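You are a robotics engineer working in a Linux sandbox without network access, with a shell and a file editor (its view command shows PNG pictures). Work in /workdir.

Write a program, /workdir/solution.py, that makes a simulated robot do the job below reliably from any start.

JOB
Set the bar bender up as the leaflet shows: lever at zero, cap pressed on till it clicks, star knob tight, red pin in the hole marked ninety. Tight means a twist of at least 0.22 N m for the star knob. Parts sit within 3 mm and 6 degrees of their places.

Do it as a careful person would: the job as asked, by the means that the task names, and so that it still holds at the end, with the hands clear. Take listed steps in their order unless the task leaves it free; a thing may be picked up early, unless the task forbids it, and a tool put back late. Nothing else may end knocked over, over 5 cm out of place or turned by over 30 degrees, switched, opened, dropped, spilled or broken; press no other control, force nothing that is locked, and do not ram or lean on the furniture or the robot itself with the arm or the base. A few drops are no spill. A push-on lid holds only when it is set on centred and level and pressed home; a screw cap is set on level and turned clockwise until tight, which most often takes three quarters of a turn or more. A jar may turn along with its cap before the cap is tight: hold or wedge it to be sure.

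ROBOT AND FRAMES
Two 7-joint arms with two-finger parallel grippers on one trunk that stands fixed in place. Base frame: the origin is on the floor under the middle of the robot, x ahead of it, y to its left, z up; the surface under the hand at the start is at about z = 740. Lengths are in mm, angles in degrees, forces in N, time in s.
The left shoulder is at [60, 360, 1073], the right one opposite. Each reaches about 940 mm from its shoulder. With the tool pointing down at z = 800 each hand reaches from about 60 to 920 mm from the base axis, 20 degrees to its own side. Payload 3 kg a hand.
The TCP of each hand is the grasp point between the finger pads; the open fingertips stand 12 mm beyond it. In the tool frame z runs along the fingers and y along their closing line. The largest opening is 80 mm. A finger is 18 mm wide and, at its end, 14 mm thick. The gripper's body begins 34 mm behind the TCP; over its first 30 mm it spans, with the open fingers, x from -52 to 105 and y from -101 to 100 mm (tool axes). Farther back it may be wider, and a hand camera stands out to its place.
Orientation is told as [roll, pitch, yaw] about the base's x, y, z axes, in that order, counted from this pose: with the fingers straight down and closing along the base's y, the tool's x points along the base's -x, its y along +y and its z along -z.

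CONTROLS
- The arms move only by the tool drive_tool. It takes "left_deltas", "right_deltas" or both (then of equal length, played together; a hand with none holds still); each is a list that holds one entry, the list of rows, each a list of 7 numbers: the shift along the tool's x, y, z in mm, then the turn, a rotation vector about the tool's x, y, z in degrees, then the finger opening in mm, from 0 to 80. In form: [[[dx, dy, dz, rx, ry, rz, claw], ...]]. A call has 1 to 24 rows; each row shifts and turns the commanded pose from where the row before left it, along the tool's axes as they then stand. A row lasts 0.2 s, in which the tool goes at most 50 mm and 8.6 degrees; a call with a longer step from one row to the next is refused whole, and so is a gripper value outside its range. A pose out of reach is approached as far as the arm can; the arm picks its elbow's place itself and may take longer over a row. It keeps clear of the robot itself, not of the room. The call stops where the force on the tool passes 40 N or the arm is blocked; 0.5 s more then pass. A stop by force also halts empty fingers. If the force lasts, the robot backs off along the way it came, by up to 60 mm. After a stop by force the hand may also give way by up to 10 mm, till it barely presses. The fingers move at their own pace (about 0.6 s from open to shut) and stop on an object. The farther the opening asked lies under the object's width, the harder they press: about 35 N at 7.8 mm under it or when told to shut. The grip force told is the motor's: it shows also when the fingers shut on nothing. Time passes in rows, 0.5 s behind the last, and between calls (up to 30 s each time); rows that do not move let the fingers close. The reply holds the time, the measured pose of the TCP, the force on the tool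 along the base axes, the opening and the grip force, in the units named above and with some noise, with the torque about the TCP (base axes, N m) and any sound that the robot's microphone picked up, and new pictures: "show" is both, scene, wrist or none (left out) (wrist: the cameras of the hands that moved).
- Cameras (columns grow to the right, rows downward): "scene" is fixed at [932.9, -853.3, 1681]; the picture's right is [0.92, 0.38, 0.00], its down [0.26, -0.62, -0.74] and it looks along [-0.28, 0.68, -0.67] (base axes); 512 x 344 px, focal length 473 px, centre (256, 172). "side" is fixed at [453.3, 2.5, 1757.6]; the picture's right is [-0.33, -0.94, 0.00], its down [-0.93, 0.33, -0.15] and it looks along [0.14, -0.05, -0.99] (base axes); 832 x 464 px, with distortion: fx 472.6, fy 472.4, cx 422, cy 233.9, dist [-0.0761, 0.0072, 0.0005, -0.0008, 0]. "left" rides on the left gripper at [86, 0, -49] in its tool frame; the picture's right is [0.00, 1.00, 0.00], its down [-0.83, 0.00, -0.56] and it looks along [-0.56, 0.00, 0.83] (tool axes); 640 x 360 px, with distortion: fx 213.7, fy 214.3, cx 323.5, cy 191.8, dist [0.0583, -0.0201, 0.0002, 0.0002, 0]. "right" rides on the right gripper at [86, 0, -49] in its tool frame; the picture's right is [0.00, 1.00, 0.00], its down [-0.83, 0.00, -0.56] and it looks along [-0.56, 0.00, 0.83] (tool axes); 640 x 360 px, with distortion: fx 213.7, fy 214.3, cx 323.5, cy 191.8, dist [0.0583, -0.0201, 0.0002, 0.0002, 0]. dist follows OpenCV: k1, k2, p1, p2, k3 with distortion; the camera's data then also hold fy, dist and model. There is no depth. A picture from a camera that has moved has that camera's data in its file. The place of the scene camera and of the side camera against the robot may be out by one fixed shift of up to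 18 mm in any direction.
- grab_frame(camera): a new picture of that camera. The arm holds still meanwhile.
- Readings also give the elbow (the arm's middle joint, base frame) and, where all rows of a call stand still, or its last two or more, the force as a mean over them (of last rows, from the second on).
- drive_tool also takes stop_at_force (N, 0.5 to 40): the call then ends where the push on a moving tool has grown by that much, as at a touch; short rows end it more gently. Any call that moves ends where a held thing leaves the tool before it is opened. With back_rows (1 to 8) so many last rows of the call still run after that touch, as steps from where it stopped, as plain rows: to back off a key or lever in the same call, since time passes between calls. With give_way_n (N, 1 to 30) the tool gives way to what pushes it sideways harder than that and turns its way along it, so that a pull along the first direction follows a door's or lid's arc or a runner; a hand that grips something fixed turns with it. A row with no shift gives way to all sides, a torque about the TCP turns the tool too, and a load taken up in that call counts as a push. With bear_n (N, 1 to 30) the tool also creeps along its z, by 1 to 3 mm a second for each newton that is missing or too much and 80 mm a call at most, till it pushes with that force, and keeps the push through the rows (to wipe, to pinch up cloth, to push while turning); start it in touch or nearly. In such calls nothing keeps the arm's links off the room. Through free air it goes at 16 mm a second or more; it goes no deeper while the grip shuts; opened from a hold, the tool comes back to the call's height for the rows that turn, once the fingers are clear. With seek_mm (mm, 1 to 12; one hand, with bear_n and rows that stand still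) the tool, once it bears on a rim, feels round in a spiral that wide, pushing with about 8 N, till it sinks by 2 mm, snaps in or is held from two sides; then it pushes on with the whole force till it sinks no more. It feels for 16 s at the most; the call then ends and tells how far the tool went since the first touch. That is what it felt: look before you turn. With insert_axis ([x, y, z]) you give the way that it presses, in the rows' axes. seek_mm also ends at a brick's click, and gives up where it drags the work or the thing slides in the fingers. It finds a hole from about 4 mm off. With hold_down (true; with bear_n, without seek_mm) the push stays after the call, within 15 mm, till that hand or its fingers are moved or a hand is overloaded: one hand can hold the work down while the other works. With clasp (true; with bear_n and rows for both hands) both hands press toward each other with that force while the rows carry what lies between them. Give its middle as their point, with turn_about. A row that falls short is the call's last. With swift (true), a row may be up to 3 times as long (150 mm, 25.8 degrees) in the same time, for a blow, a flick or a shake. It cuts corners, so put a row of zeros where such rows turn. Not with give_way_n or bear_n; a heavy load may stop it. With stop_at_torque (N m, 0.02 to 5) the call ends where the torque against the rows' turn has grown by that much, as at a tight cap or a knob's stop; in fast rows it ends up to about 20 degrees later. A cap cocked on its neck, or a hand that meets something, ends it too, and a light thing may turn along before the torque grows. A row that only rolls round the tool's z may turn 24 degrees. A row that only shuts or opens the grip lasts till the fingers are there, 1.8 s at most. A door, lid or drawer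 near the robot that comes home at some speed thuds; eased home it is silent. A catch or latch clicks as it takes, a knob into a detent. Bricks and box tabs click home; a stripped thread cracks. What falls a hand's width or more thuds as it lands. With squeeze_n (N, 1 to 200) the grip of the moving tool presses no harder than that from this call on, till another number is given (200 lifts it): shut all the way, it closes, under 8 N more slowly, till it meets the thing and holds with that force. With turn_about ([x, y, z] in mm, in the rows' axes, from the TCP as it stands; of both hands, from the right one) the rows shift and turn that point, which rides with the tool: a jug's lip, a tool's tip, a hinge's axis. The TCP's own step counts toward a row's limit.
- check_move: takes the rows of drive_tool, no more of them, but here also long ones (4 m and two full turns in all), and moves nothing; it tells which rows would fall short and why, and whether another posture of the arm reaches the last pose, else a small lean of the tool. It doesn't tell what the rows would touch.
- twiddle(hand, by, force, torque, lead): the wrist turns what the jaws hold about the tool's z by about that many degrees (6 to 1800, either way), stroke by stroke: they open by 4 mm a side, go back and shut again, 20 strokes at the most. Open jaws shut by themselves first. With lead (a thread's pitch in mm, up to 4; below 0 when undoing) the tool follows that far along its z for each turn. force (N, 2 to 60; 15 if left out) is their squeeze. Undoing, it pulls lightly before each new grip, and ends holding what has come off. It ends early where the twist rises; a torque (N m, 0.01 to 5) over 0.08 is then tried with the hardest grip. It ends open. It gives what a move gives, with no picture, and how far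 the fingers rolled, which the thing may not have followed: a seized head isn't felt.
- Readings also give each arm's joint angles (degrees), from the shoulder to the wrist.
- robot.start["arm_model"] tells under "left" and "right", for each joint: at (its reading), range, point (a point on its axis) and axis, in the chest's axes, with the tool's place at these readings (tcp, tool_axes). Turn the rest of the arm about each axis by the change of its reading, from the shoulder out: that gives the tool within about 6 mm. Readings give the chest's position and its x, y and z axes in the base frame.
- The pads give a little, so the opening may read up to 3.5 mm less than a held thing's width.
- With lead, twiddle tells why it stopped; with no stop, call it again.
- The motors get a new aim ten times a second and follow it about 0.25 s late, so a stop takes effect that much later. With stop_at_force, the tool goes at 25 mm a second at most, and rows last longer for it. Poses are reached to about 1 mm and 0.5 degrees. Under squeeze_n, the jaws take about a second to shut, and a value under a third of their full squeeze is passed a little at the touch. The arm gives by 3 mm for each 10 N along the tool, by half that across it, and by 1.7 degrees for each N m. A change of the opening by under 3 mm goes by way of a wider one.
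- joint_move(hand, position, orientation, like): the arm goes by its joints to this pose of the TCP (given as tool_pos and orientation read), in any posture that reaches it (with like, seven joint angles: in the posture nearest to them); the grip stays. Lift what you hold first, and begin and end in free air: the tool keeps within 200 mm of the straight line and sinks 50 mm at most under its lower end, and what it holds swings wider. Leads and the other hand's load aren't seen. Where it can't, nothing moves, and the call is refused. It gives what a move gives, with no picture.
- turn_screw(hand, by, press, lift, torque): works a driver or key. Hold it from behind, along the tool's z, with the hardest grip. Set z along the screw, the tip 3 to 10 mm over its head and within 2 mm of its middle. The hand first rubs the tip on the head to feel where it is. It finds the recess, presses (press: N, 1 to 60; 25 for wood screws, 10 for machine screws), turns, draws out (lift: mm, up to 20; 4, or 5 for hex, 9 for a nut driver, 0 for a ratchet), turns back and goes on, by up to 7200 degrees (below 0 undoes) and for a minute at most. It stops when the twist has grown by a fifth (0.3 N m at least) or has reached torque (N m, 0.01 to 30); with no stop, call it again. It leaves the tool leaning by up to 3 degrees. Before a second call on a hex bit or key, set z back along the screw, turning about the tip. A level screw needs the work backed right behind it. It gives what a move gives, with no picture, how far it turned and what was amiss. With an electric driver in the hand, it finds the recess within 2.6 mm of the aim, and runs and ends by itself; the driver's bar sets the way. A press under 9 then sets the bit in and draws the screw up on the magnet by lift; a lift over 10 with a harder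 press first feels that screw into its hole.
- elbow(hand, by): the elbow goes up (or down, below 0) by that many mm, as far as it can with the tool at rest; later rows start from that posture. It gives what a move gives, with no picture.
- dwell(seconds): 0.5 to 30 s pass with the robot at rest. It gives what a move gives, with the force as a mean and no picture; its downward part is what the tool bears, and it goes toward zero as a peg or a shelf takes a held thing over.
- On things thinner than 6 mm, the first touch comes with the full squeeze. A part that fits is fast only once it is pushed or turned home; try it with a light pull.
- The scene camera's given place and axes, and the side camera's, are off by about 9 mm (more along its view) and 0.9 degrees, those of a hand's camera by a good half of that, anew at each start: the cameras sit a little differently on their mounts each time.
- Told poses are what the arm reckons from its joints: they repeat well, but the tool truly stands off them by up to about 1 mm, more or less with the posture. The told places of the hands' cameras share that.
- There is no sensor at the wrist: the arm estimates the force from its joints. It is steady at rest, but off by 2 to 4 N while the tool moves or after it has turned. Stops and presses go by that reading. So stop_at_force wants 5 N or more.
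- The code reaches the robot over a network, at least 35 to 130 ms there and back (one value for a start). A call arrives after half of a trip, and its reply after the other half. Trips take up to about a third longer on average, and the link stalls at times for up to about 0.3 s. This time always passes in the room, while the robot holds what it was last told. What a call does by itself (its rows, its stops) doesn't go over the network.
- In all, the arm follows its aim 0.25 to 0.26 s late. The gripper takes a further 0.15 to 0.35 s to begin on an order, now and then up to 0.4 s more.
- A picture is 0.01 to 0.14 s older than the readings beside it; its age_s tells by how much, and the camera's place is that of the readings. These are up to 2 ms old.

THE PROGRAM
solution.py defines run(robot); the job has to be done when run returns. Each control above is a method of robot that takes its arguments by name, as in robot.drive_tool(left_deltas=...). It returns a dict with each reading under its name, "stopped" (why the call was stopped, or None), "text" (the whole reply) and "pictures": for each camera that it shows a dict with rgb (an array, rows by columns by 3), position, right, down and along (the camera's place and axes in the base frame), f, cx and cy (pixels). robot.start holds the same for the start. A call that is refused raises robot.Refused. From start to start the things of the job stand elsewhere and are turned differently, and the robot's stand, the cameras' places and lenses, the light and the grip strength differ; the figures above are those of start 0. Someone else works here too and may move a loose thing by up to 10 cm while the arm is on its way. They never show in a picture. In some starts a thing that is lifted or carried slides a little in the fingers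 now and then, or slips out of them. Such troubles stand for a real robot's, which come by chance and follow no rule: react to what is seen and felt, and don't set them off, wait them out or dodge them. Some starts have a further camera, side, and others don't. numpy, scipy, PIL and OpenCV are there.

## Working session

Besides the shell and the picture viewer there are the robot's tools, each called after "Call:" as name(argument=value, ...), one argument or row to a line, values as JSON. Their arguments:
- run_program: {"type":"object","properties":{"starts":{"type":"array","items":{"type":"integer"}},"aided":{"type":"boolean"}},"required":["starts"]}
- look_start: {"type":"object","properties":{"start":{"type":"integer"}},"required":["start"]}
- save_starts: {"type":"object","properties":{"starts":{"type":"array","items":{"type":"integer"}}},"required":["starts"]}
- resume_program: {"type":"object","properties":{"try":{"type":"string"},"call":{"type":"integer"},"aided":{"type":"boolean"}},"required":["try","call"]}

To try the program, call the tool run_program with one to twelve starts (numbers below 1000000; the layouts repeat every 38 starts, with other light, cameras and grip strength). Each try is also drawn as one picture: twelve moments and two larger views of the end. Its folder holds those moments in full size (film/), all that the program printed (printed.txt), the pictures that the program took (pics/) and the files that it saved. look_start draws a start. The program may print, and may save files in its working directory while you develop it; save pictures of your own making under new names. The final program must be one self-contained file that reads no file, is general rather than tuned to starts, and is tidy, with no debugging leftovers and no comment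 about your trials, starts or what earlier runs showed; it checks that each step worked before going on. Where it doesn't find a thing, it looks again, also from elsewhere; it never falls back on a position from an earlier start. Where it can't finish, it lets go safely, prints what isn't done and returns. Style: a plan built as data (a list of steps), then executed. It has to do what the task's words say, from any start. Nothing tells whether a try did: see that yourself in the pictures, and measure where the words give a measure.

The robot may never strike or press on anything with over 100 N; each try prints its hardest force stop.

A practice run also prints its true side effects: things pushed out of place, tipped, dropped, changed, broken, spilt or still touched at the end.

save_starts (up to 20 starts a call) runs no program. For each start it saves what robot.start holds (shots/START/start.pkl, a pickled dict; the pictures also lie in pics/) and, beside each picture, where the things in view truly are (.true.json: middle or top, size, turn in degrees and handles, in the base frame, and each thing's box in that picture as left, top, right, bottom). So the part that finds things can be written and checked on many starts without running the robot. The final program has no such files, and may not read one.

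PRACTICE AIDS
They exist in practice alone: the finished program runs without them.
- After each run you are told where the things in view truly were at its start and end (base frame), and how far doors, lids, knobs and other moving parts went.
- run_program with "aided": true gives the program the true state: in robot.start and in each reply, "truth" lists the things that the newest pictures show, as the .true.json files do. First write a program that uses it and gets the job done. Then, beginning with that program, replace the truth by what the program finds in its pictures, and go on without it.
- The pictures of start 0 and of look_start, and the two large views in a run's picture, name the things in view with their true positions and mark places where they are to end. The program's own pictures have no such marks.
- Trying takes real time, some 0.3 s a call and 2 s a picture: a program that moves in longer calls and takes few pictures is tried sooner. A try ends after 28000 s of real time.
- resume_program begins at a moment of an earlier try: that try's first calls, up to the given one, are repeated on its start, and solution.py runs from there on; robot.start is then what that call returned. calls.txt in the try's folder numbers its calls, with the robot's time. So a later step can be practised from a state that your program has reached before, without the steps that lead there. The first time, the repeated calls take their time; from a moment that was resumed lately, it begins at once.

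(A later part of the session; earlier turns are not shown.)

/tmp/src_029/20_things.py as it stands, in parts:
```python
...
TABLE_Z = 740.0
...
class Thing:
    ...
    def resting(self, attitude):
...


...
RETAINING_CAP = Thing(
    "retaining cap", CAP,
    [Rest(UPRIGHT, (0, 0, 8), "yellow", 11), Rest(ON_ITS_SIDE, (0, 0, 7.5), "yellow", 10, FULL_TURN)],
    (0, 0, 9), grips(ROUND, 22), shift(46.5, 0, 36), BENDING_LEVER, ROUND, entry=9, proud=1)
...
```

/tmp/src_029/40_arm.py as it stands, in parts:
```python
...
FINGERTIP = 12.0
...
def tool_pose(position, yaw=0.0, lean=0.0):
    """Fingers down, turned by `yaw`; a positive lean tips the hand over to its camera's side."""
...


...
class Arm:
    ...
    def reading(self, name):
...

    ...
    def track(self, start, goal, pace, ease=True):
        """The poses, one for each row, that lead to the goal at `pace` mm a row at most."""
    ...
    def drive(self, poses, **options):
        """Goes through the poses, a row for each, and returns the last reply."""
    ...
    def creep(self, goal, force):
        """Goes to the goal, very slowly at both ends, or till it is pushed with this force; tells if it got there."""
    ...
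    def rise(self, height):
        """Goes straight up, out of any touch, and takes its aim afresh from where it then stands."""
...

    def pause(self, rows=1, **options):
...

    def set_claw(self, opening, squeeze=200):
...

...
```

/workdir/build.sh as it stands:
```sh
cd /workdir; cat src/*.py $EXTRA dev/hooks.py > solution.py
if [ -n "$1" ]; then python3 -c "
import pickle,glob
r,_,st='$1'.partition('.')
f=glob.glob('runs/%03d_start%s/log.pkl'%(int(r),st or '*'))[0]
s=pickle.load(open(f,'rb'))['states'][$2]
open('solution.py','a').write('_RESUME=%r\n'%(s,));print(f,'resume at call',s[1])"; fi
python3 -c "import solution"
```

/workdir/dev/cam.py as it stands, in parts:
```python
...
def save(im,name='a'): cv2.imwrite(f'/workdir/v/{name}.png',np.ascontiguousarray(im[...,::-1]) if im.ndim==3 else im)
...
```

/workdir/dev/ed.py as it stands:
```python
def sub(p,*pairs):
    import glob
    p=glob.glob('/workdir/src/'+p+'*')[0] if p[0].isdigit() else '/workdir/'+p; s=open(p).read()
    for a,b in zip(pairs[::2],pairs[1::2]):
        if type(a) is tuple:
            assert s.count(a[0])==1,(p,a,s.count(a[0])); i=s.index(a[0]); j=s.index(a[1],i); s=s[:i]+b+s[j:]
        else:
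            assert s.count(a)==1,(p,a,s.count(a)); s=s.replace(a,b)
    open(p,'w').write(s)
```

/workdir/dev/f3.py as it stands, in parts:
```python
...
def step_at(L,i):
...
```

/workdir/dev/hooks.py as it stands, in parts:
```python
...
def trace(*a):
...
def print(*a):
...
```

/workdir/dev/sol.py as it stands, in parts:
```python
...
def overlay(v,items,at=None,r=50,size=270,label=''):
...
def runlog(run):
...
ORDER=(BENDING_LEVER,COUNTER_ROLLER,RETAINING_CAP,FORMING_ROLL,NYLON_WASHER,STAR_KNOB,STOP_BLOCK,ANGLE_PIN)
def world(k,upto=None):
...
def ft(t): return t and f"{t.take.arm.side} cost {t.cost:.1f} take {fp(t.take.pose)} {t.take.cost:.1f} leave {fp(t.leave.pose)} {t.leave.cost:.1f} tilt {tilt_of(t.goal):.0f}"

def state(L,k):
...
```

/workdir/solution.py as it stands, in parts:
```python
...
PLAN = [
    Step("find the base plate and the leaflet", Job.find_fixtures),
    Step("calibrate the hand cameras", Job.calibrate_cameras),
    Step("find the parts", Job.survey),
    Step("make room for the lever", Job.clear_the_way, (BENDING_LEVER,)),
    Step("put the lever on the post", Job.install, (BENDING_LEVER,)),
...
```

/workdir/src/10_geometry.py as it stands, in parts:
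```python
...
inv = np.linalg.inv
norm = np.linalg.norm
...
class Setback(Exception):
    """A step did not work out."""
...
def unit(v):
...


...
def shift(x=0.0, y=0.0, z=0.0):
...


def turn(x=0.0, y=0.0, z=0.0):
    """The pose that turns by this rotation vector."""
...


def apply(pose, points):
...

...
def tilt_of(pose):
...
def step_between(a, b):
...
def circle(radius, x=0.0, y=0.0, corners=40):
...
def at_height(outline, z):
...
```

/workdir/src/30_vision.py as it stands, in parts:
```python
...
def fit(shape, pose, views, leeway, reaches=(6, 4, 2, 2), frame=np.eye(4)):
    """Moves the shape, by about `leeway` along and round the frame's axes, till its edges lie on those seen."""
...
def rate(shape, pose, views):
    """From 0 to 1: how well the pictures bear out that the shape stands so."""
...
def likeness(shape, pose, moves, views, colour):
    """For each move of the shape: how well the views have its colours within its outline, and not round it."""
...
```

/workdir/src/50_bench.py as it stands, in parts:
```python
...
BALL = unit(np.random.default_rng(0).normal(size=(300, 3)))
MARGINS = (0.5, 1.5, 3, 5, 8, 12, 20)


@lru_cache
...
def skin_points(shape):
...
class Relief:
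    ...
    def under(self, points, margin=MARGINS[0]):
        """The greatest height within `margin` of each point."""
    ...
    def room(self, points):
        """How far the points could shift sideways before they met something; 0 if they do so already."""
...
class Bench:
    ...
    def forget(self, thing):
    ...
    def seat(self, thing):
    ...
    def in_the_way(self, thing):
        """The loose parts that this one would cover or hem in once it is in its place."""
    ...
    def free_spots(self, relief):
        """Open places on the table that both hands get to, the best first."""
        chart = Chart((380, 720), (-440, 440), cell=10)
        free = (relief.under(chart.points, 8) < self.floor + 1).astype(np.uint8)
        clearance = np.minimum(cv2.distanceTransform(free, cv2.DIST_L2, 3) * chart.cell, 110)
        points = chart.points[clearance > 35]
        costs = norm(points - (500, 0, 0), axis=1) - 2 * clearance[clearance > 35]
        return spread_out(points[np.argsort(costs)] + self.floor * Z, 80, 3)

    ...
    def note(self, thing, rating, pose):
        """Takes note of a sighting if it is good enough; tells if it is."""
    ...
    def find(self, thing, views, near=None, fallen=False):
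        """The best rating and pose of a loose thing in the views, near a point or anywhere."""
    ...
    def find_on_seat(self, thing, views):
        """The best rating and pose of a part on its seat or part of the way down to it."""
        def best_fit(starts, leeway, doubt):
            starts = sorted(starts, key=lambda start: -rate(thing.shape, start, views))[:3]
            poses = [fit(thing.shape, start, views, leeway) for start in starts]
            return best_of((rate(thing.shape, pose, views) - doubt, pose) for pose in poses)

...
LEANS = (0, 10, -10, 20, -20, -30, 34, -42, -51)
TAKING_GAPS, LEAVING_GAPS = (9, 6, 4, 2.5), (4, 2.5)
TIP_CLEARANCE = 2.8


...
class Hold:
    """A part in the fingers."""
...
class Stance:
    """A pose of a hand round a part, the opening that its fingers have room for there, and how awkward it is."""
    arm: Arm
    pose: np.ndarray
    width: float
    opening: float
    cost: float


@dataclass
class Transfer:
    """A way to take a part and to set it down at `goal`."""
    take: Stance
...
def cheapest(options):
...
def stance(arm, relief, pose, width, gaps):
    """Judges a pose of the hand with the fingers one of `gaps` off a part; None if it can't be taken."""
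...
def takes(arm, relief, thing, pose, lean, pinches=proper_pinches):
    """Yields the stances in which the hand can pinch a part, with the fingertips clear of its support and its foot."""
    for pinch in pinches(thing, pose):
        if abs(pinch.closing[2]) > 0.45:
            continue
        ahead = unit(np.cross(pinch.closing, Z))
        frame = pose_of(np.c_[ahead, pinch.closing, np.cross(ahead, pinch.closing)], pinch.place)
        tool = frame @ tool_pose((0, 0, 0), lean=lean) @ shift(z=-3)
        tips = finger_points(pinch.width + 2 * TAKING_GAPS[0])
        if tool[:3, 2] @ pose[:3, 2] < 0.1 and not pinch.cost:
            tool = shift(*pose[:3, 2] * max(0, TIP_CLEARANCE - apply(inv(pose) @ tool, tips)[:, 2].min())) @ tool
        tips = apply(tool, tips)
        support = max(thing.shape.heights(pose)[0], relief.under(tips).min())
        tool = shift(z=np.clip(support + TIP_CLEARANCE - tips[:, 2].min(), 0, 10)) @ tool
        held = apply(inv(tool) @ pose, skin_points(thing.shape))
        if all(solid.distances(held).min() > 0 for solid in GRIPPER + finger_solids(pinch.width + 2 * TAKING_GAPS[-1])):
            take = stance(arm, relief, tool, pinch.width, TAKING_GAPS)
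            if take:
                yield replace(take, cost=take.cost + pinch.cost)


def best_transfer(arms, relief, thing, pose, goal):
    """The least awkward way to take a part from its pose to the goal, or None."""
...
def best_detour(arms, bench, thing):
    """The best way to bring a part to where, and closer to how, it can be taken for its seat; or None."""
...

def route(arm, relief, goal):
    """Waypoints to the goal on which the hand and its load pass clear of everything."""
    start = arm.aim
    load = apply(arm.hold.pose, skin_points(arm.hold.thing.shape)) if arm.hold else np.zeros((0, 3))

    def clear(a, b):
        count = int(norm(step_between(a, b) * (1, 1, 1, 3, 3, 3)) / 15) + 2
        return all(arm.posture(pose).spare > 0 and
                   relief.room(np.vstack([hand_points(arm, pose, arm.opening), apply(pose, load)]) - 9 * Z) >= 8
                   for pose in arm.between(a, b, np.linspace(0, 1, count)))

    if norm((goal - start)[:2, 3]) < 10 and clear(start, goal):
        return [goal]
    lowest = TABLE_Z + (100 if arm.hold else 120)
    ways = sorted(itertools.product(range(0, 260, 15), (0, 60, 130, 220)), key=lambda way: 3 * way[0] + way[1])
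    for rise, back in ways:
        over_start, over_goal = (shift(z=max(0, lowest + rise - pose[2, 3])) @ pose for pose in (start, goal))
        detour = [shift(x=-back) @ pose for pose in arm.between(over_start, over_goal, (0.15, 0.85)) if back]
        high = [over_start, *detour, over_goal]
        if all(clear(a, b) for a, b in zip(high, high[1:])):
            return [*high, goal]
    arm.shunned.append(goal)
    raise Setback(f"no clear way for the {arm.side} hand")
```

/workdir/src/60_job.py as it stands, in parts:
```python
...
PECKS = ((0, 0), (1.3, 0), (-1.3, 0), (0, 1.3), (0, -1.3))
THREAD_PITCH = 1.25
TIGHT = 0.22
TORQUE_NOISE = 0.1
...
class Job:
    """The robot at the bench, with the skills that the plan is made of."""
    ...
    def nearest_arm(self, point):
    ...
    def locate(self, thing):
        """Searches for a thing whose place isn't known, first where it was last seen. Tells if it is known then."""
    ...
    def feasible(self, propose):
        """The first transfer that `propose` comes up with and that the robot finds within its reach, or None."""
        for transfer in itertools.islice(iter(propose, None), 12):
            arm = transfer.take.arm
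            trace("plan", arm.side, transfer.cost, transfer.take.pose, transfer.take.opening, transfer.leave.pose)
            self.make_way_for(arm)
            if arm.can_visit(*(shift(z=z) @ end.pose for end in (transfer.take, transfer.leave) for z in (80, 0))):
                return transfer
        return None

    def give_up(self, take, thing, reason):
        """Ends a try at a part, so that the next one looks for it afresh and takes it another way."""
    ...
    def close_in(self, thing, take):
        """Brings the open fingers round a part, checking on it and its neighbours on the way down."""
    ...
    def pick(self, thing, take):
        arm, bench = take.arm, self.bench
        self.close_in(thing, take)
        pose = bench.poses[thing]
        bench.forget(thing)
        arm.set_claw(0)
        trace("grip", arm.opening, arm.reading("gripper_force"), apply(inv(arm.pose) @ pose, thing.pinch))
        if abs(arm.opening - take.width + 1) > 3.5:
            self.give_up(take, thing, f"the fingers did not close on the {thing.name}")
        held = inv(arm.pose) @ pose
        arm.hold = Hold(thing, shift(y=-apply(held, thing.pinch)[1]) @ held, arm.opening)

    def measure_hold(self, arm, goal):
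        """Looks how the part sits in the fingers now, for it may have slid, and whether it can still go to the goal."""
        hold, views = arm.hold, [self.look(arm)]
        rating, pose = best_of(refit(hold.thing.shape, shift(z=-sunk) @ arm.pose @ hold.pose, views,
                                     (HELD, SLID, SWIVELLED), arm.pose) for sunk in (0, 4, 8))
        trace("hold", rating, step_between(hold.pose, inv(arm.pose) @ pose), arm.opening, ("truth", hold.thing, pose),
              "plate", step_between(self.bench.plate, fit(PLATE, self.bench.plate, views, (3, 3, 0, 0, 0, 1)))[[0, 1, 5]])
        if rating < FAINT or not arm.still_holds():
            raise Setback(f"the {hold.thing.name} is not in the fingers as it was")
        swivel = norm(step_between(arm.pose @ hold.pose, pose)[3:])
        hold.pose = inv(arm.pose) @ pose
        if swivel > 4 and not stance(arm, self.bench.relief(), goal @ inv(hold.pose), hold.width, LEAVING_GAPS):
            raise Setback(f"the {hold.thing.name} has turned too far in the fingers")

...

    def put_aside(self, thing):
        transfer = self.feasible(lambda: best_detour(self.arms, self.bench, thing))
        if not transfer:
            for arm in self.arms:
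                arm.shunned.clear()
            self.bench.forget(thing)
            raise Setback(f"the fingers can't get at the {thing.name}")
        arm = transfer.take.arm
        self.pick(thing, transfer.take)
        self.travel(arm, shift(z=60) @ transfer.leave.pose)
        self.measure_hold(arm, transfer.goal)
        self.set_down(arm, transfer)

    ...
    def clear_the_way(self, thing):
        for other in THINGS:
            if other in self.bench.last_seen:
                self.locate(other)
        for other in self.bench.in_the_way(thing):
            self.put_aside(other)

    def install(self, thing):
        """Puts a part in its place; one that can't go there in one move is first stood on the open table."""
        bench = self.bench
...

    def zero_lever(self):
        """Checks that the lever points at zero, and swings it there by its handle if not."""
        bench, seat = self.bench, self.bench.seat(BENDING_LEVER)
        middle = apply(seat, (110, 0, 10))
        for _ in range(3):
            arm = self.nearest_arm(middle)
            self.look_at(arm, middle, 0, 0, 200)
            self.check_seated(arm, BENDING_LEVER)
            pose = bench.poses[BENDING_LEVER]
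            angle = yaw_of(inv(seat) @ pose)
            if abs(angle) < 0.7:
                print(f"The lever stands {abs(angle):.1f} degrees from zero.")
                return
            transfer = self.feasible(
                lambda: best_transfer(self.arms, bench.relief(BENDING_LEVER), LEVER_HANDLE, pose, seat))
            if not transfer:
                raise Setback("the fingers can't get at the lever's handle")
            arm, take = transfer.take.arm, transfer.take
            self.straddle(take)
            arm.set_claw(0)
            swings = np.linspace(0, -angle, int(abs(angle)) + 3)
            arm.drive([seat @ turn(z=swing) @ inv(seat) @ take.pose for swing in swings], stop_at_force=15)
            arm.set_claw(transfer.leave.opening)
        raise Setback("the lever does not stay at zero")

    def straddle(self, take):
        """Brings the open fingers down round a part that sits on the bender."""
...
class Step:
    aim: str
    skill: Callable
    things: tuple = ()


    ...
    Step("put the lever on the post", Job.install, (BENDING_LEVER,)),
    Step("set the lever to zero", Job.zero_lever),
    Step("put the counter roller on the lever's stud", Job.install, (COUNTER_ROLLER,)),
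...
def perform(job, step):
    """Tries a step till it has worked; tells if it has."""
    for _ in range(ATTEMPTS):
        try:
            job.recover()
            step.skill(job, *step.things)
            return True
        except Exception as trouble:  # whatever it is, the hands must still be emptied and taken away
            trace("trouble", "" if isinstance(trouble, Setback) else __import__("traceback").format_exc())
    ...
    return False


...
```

```bash
cd /workdir/dev; python3 - <<'E'
from sol import *
L=runlog('30.76')
for i in range(465,472):
    c,k,r=L['calls'][i];print(i+1,c,{a:b for a,b in k.items() if 'deltas' not in a},r.get('right_tool_pos'),r.get('right_orientation'),r.get('right_ft_force'),r.get('right_gripper_width'),r['stopped'])
ims=[]
for run,i in(('30.80',41),('30.80',42),('30.85',49),('30.85',50)):
    v=runlog(run)['V'](i);t=runlog(run)['V'](i|1^1 if 0 else i).e['truth'].get('retaining cap');ims.append(overlay(v,[],[715,5,775],60,280,run))
ims.append(overlay(L['V'](143),[],None,0,498,'76 v143'))
save(np.hstack([i[:280] for i in ims]))
E
grep -E "on seat bending|DROPPED|== step 12" ../runs/030_start76/trace.txt | awk '{if($4=="on") printf "%s ",$15; else printf "\n%s %s: ",$(NF-1),$NF}' | cut -c1-150; awk '/DROPPED angle/{f=1} f' ../runs/030_start83/trace.txt | grep -vE "on seat|lever stands|follow" | cut -c1-150 | head -14;  awk '/DROPPED angle/{f=1} f' ../runs/030_start78/trace.txt | grep -vE "on seat|lever stands|follow" | cut -c1-150 | head -6
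```

```text
466 drive_tool {'stop_at_force': 12} [707.8, -204.4, 771.6] [0.1, 0.0, 90.5] [0.8, -1.4, -2.1] 42.1 None
467 drive_tool {'squeeze_n': 200} [707.3, -204.4, 771.6] [0.2, 0.1, 90.5] [-1.6, -1.0, -0.5] 24.2 None
468 drive_tool {'stop_at_force': 15} [707.3, -204.4, 771.6] [0.0, 0.1, 90.4] [2.8, -0.5, 0.0] 24.2 None
469 drive_tool {'squeeze_n': 200} [706.1, -203.8, 771.7] [0.0, 0.1, 89.8] [1.1, 0.9, -0.2] 32.2 None
470 drive_tool {} [679.3, -128.7, 881.0] [0.0, 0.1, -0.2] [-2.2, -0.2, 0.7] 79.8 None
471 drive_tool {'show': 'wrist'} [679.3, -128.8, 880.9] [0.0, 0.1, -0.2] [-2.0, -0.3, 0.7] 79.8 None
472 drive_tool {'show': 'wrist'} [679.3, -128.8, 881.0] [0.0, 0.1, -0.2] [-1.9, -0.2, 0.3] 79.8 None

bending lever.: 161.44] 0.48] 0.62] 
counter roller.: 0.62] 
retaining cap.: 0.63] 
forming roll.: 0.68] 
nylon washer.: 0.70] 
star knob.: 0.70] 
star knob: 
stop block.: 0.69] 
angle pin.: 0.64] 0.71] 0.71] 0.77] 0.80] 0.80] 0.82] 104.77] 0.96] 1.00] 0.97] 104.80] 0.96] 104.66] 0.96] 0.98] 0.86] 0.81] 0.88] 0.82] 0.93] 104.47
1138s c427 v110 !! Trying to put the red pin in the hole marked 90: DROPPED angle pin.
1149s c431 v112 find angle pin 0.60 <858.7 110.0 766.2 yaw -118.6 tilt 90> True E[-1.1 1.1 -0.8 tilt 89/91]
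1162s c435 v114 find angle pin 0.59 <865.7 105.2 766.2 yaw 56.2 tilt 90> True E[1.5 -0.9 -0.8 tilt 90/91]
1169s c438 v116 plan left 62.03 <841.8 80.1 773.0 yaw 97.2 lean -42 v> 55 <500.0 0.0 757.0 yaw -120.0 lean -44 v>
1188s c449 v118 grip 28.00 23.8 [2.54 4.59 10.42]
1188s c449 v118 !! Trying to put the red pin in the hole marked 90: the fingers did not close on the angle pin.
1205s c455 v120 find angle pin 0.63 <851.7 116.0 766.2 yaw 75.7 tilt 90> True E[-1.8 0.8 -0.8 tilt 90/91]
1211s c458 v122 plan left 55.71 <842.6 88.3 772.5 yaw -178.5 lean -20 v> 74 <500.0 0.0 756.6 yaw -60.0 lean 0 v>
1224s c465 v123 !! Trying to put the red pin in the hole marked 90: the angle pin or a thing beside it lies differently now.
1236s c469 v125 plan left 63.01 <845.3 79.5 772.5 yaw -156.7 lean -20 v> 54 <500.0 0.0 756.6 yaw -30.0 lean -18 v>
1258s c481 v127 grip 26.40 24.1 [-8.28 4.31 4.15]
1258s c481 v127 !! Trying to put the red pin in the hole marked 90: the fingers did not close on the angle pin.
1271s c486 v129 find angle pin 0.54 <874.8 106.5 755.9 yaw 107.6 tilt 75> True E[-0.4 -0.4 -3.8 tilt 74/91]
1291s c490 v131 find angle pin 0.56 <816.7 49.0 766.2 yaw 54.1 tilt 90> True E[-19.1 -19.6 -0.8 tilt 89/91]
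1252s c437 v108 !! Trying to put the red pin in the hole marked 90: DROPPED angle pin.
1262s c441 v110 find angle pin 0.71 <795.3 -100.6 767.1 yaw -71.4 tilt 90> True E[0.3 0.1 0.1 tilt 90/91]
1270s c444 v112 plan right 48.73 <784.3 -74.9 771.0 yaw -156.8 lean 0 v> 74 <500.0 0.0 755.0 yaw 90.0 lean 0 v>
1293s c456 v114 grip 55.10 42.7 [-0.48 -16.26 3.83]
1301s c459 v115 hold 0.25 [0.06 -0.12 -0.47 0.09 0 0.48] 55.10 E[-15.4 0.1 0.4 tilt 89/90] plate [-0.42 -1.48 -0.26]
1301s c459 v115 !! Trying to put the red pin in the hole marked 90: the angle pin is not in the fingers as it was.
```

View /workdir/v/a.png

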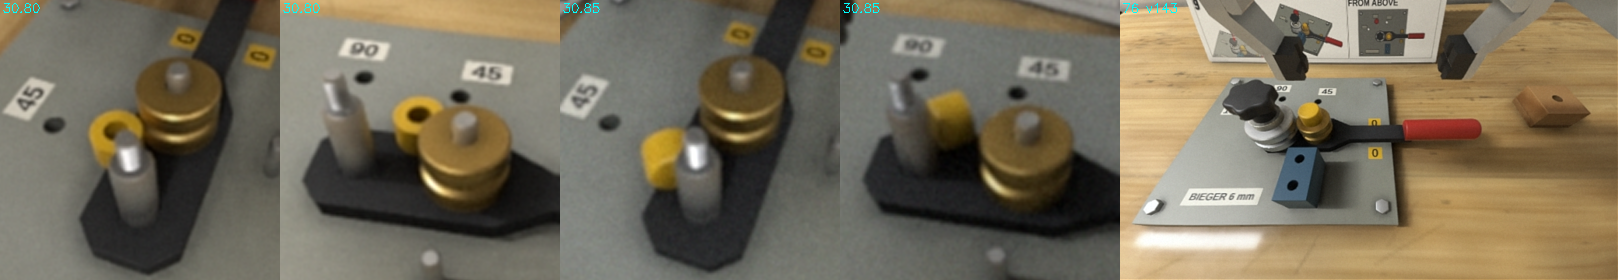

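```bash
cd /workdir/dev; python3 - <<'E'
from ed import sub
sub('50','''            starts = sorted(starts, key=lambda start: -rate(thing.shape, start, views))[:3]
            poses = [fit(thing.shape, start, views, leeway) for start in starts]
''','''            poses = [fit(thing.shape, start, views, leeway) for start in sorted(starts, key=promise)[-3:]]
''','''        def best_fit(starts, leeway, doubt):
''','''        def promise(start):
            colour = likeness(thing.shape, start, np.zeros((1, 3)), views, thing.rests[0].colour)[0]
            return rate(thing.shape, start, views) + colour

        def best_fit(starts, leeway, doubt):
''','''    opening: float
    cost: float


@dataclass
class Transfer''','''    opening: float
    cost: float
    pinch: Pinch = None


@dataclass
class Transfer''','yield replace(take, cost=take.cost + pinch.cost)','yield replace(take, cost=take.cost + pinch.cost, pinch=pinch)',
'def route(arm','''def best_drag(arms, bench, thing):
    """The best way to draw a part out of a corner with the shut fingertips pressed on top of it; or None."""
    def hindrance(pull):
        swept = points + np.linspace(0.2, 1, 5)[:, None, None] * pull
        blocked = np.mean(swept[..., 2] + 3 < relief.under(swept))
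        return 300 * blocked + 20 / (1 + relief.room(swept[-1] + 3 * Z)) + norm(top + pull - OPEN_TABLE) / 30

    relief, pose, options = bench.relief(thing), bench.poses[thing], []
    points = apply(pose, skin_points(thing.shape))
    bulk = points[norm((points - apply(pose, thing.rests[-1].cue))[:, :2], axis=1) < 20]
    top = bulk[bulk[:, 2] > bulk[:, 2].max() - 1].mean(0)
    for pull in sorted(at_height(circle(DRAG_LENGTH, corners=24), 0), key=hindrance)[:5]:
        for arm, yaw, lean, ahead in itertools.product(arms, range(0, 360, 30), (0, 15, 30, -15), (0, 6)):
            tool = tool_pose(top + ahead * unit(pull), yaw, lean) @ shift(-9 * np.sign(lean), 0, -FINGERTIP)
            start = stance(arm, relief, tool, 0, SHUT_GAPS)
            end = start and stance(arm, relief, shift(*pull) @ tool, 0, SHUT_GAPS)
            if end:
                cost = start.cost + end.cost + hindrance(pull) + ahead / 2
                options.append(Transfer(start, end, shift(*pull) @ pose, cost))
    return cheapest(options)


def route(arm''','TAKING_GAPS, LEAVING_GAPS = (9, 6, 4, 2.5), (4, 2.5)\nTIP_CLEARANCE = 2.8\n','TAKING_GAPS, LEAVING_GAPS, SHUT_GAPS = (9, 6, 4, 2.5), (4, 2.5), (1,)\nTIP_CLEARANCE = 2.8\nDRAG_LENGTH = 32\n',
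'norm(points - (500, 0, 0), axis=1)','norm((points - OPEN_TABLE)[:, :2], axis=1)',
'MARGINS = (0.5, 1.5, 3, 5, 8, 12, 20)\n','MARGINS = (0.5, 1.5, 3, 5, 8, 12, 20)\nOPEN_TABLE = (500, 0, TABLE_Z)  # where both hands work with ease\n')
sub('60',('        self.close_in(thing, take)\n','    def measure_hold'),'''        spot = apply(inv(bench.poses[thing]), take.pinch.place)
        self.close_in(thing, take)
        pose = bench.poses[thing]
        bench.forget(thing)
        arm.set_claw(0)
        trace("grip", arm.opening, take.width, arm.reading("gripper_force"), apply(inv(arm.pose) @ pose, spot))
        least = take.width / 2 if take.pinch.cost else take.width - 4.5  # a makeshift pinch may turn the part
        if not least < arm.opening < take.width + 2.5:
            self.give_up(take, thing, f"the fingers did not close on the {thing.name}")
        held = inv(arm.pose) @ pose
        arm.hold = Hold(thing, shift(y=-apply(held, spot)[1]) @ held, arm.opening)

''',('    def put_aside(self','        arm = transfer.take.arm\n        self.pick(thing, transfer.take)\n        self.travel'),'''    def drag_out(self, thing):
        """Draws a part that the fingers can't get round towards the open, and looks where it has got to."""
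        drag = self.feasible(lambda: best_drag(self.arms, self.bench, thing))
        for arm in self.arms:
            arm.shunned.clear()
        self.bench.forget(thing)
        if not drag:
            raise Setback(f"the fingers can't get at the {thing.name}")
        arm = drag.take.arm
        self.straddle(replace(drag.take, pose=shift(z=3) @ drag.take.pose, opening=0))
        arm.shunned.append(drag.take.pose)
        arm.pause(6, bear_n=6, insert_axis=(-arm.aim[2, :3]).tolist())
        pressed = shift(z=-1.5) @ arm.aim
        trace("drag", step_between(drag.take.pose, arm.pose), arm.reading("ft_force"))
        arm.drive([pressed, *arm.track(pressed, drag.leave.pose @ inv(drag.take.pose) @ pressed, 3)], stop_at_force=18)
        trace("dragged", step_between(drag.leave.pose, arm.pose), arm.reading("ft_force"))
        arm.rise(50)
        self.locate(thing)

    def put_aside(self, thing):
        transfer = self.feasible(lambda: best_detour(self.arms, self.bench, thing))
        if not transfer:
            self.drag_out(thing)
            return
''','''    def zero_lever(self):
''','''    def zero_lever(self, tolerance=AT_ZERO):
''','''        for _ in range(3):
            arm = self.nearest_arm(middle)''','''        for allowed in np.linspace(tolerance, AT_ZERO, 4):
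            arm = self.nearest_arm(middle)''','abs(angle) < 0.7','abs(angle) < allowed',
('            swings = np.linspace','            arm.set_claw(transfer.leave.opening)\n        raise'),'''            swings = np.linspace(0, -angle, int(abs(angle)) + 3)
            arc = [seat @ turn(z=swing) @ inv(seat) @ take.pose for swing in swings]
            if not arm.drive(arc, stop_at_force=15)["stopped"]:
                arm.creep(shift(*(arm.aim - arm.pose)[:2, 3]) @ arm.aim, 15)  # makes up for the arm's give
            trace("swung", step_between(arc[-1], arm.pose), arm.reading("ft_force"))
''','THREAD_PITCH = 1.25\n','AT_ZERO = 1.1  # degrees, which put the middle of the lever 2 mm off\nTHREAD_PITCH = 1.25\n',
'Step("set the lever to zero", Job.zero_lever),','Step("set the lever to zero", Job.zero_lever, (AT_ZERO / 2,)),','    things: tuple = ()\n','    arguments: tuple = ()\n','*step.things','*step.arguments',
'''        for other in self.bench.in_the_way(thing):
            self.put_aside(other)
''','''        for other in self.bench.in_the_way(thing):
            self.put_aside(other)
        if self.bench.in_the_way(thing):
            raise Setback("a part is still in the way")
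''')
E
cat > t13.py <<'E'
from f3 import *
rng=np.random.default_rng(int(sys.argv[1]))
if sys.argv[1]=='0':
  for run,i in(('30.80',42),('30.85',50)):
    L=runlog(run);j=state(L,step_at(L,i));b=j.bench;th=RETAINING_CAP;b.forget(th)
    b.note(th,*b.find(th,[L['V'](i-1),L['V'](i)],np.array([720,10,760]),True));t=time.time();print(ft(best_drag(j.arms,b,th)),time.time()-t)
for th in ORDER[1:]:
    out='';t=time.time()
    for n in range(14):
        k=rng.integers(20);arms,b=world(k,th);rel=b.relief(th);rest=th.rests[rng.integers(len(th.rests))]
        while 1:
            P=b.plate@shift(*rng.normal(0,60 if n%2 else 170,2),rng.choice([-16,0,10]))@turn(z=rng.uniform(0,360))@th.resting(rest.attitude);p=apply(P,skin_points(th.shape))
            if p[:,0].max()<b.leaflet[0,3]+30 and 0<rel.room(p+Z)<=1.5 and abs(rel.under(p.mean(0))-p[:,2].min())<1.5: break
        b.poses[th]=P
        out+=' D' if best_transfer(arms,rel,th,P,b.seat(th)) else ' e' if best_detour(arms,b,th) else ' drag' if best_drag(arms,b,th) else f' NONE{k}{(p.mean(0)-b.plate[:3,3]).round()}t{tilt_of(P):.0f}'
    print(th.name[-6:],out,round(time.time()-t),flush=True)
E
python3 t13.py 0 > /tmp/a & python3 t13.py 1 >/tmp/b; wait; cat /tmp/a /tmp/b
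```

```text
cap 0 0.75 0.0
cap 90 0.77 0.0
find retaining cap 0.67 (array([724.5,   7.3, 766.6]), 2) True
right cost 18.9 take <731 6 793.4 yaw 60 lean 0> 4.2 leave <761 -2 793.4 yaw 60 lean 0> 2.1 tilt 2 1.2517669200897217
cap 0 0.7 0.0
cap 90 0.48 0.08
find retaining cap 0.61 (array([726. ,  13.7, 777.8]), 92) True
left cost 14.1 take <722 19 800.0 yaw -30 lean 0> 4.0 leave <750 35 800.0 yaw -30 lean 0> 0.6 tilt 92 1.3773772716522217
roller  e e D D e D D D D D e D D e 29
ng cap  D D drag e D D D e drag D D drag e D 40
g roll  e e D e e D e D D D e e NONE18[188. -29.   8.]t90 D 48
washer  e e D D e D drag e D D e e D D 31
r knob  D e e e D D e e D e e e D e 40
 block  e e e e D e e e e D e D D e 36
le pin  e drag e D e D e D D e D e D e 38
roller  e e e e D D D D D drag e D D e 45
ng cap  e D D D drag D D D D drag e e drag drag 43
g roll  e e NONE7[186. -54.   8.]t90 e e e D D e D e e e e 61
washer  e e D D e e e D e drag e D D e 43
r knob  e e e e e e e e D e e D D e 61
 block  e e e D e drag e e e e e e e e 43
le pin  e D e e e e e e e e e e D e 55
```

```bash
cd /workdir; sed -i 's/range(0, 360, 30), (0, 15, 30, -15), (0, 6))/range(0, 360, 30), range(-45, 31, 15), (0, 6))/' src/50_bench.py; sed -i "s/^open('solution.py','a')/s=(\${3:-s[0]},)+s[1:];open('solution.py','a')/" build.sh; cat > dev/x4.py <<'E'

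del PLAN[9:]
E
EXTRA=dev/x4.py sh build.sh 30.80 8 7
```

```text
runs/030_start80/log.pkl resume at call 214
```

```bash
cd /workdir && ls && wc -l src/*.py solution.py && cat build.sh && cat dev/x4.py
```

```text
build.sh
dev
pics
runs
shots
solution.py
src
start0
summ.py
v
   264 src/10_geometry.py
   147 src/20_things.py
   446 src/30_vision.py
   205 src/40_arm.py
   402 src/50_bench.py
   545 src/60_job.py
  2111 solution.py
  4120 total
cd /workdir; cat src/*.py $EXTRA dev/hooks.py > solution.py
if [ -n "$1" ]; then python3 -c "
import pickle,glob
r,_,st='$1'.partition('.')
f=glob.glob('runs/%03d_start%s/log.pkl'%(int(r),st or '*'))[0]
s=pickle.load(open(f,'rb'))['states'][$2]
s=(${3:-s[0]},)+s[1:];open('solution.py','a').write('_RESUME=%r\n'%(s,));print(f,'resume at call',s[1])"; fi
python3 -c "import solution"

del PLAN[9:]
```

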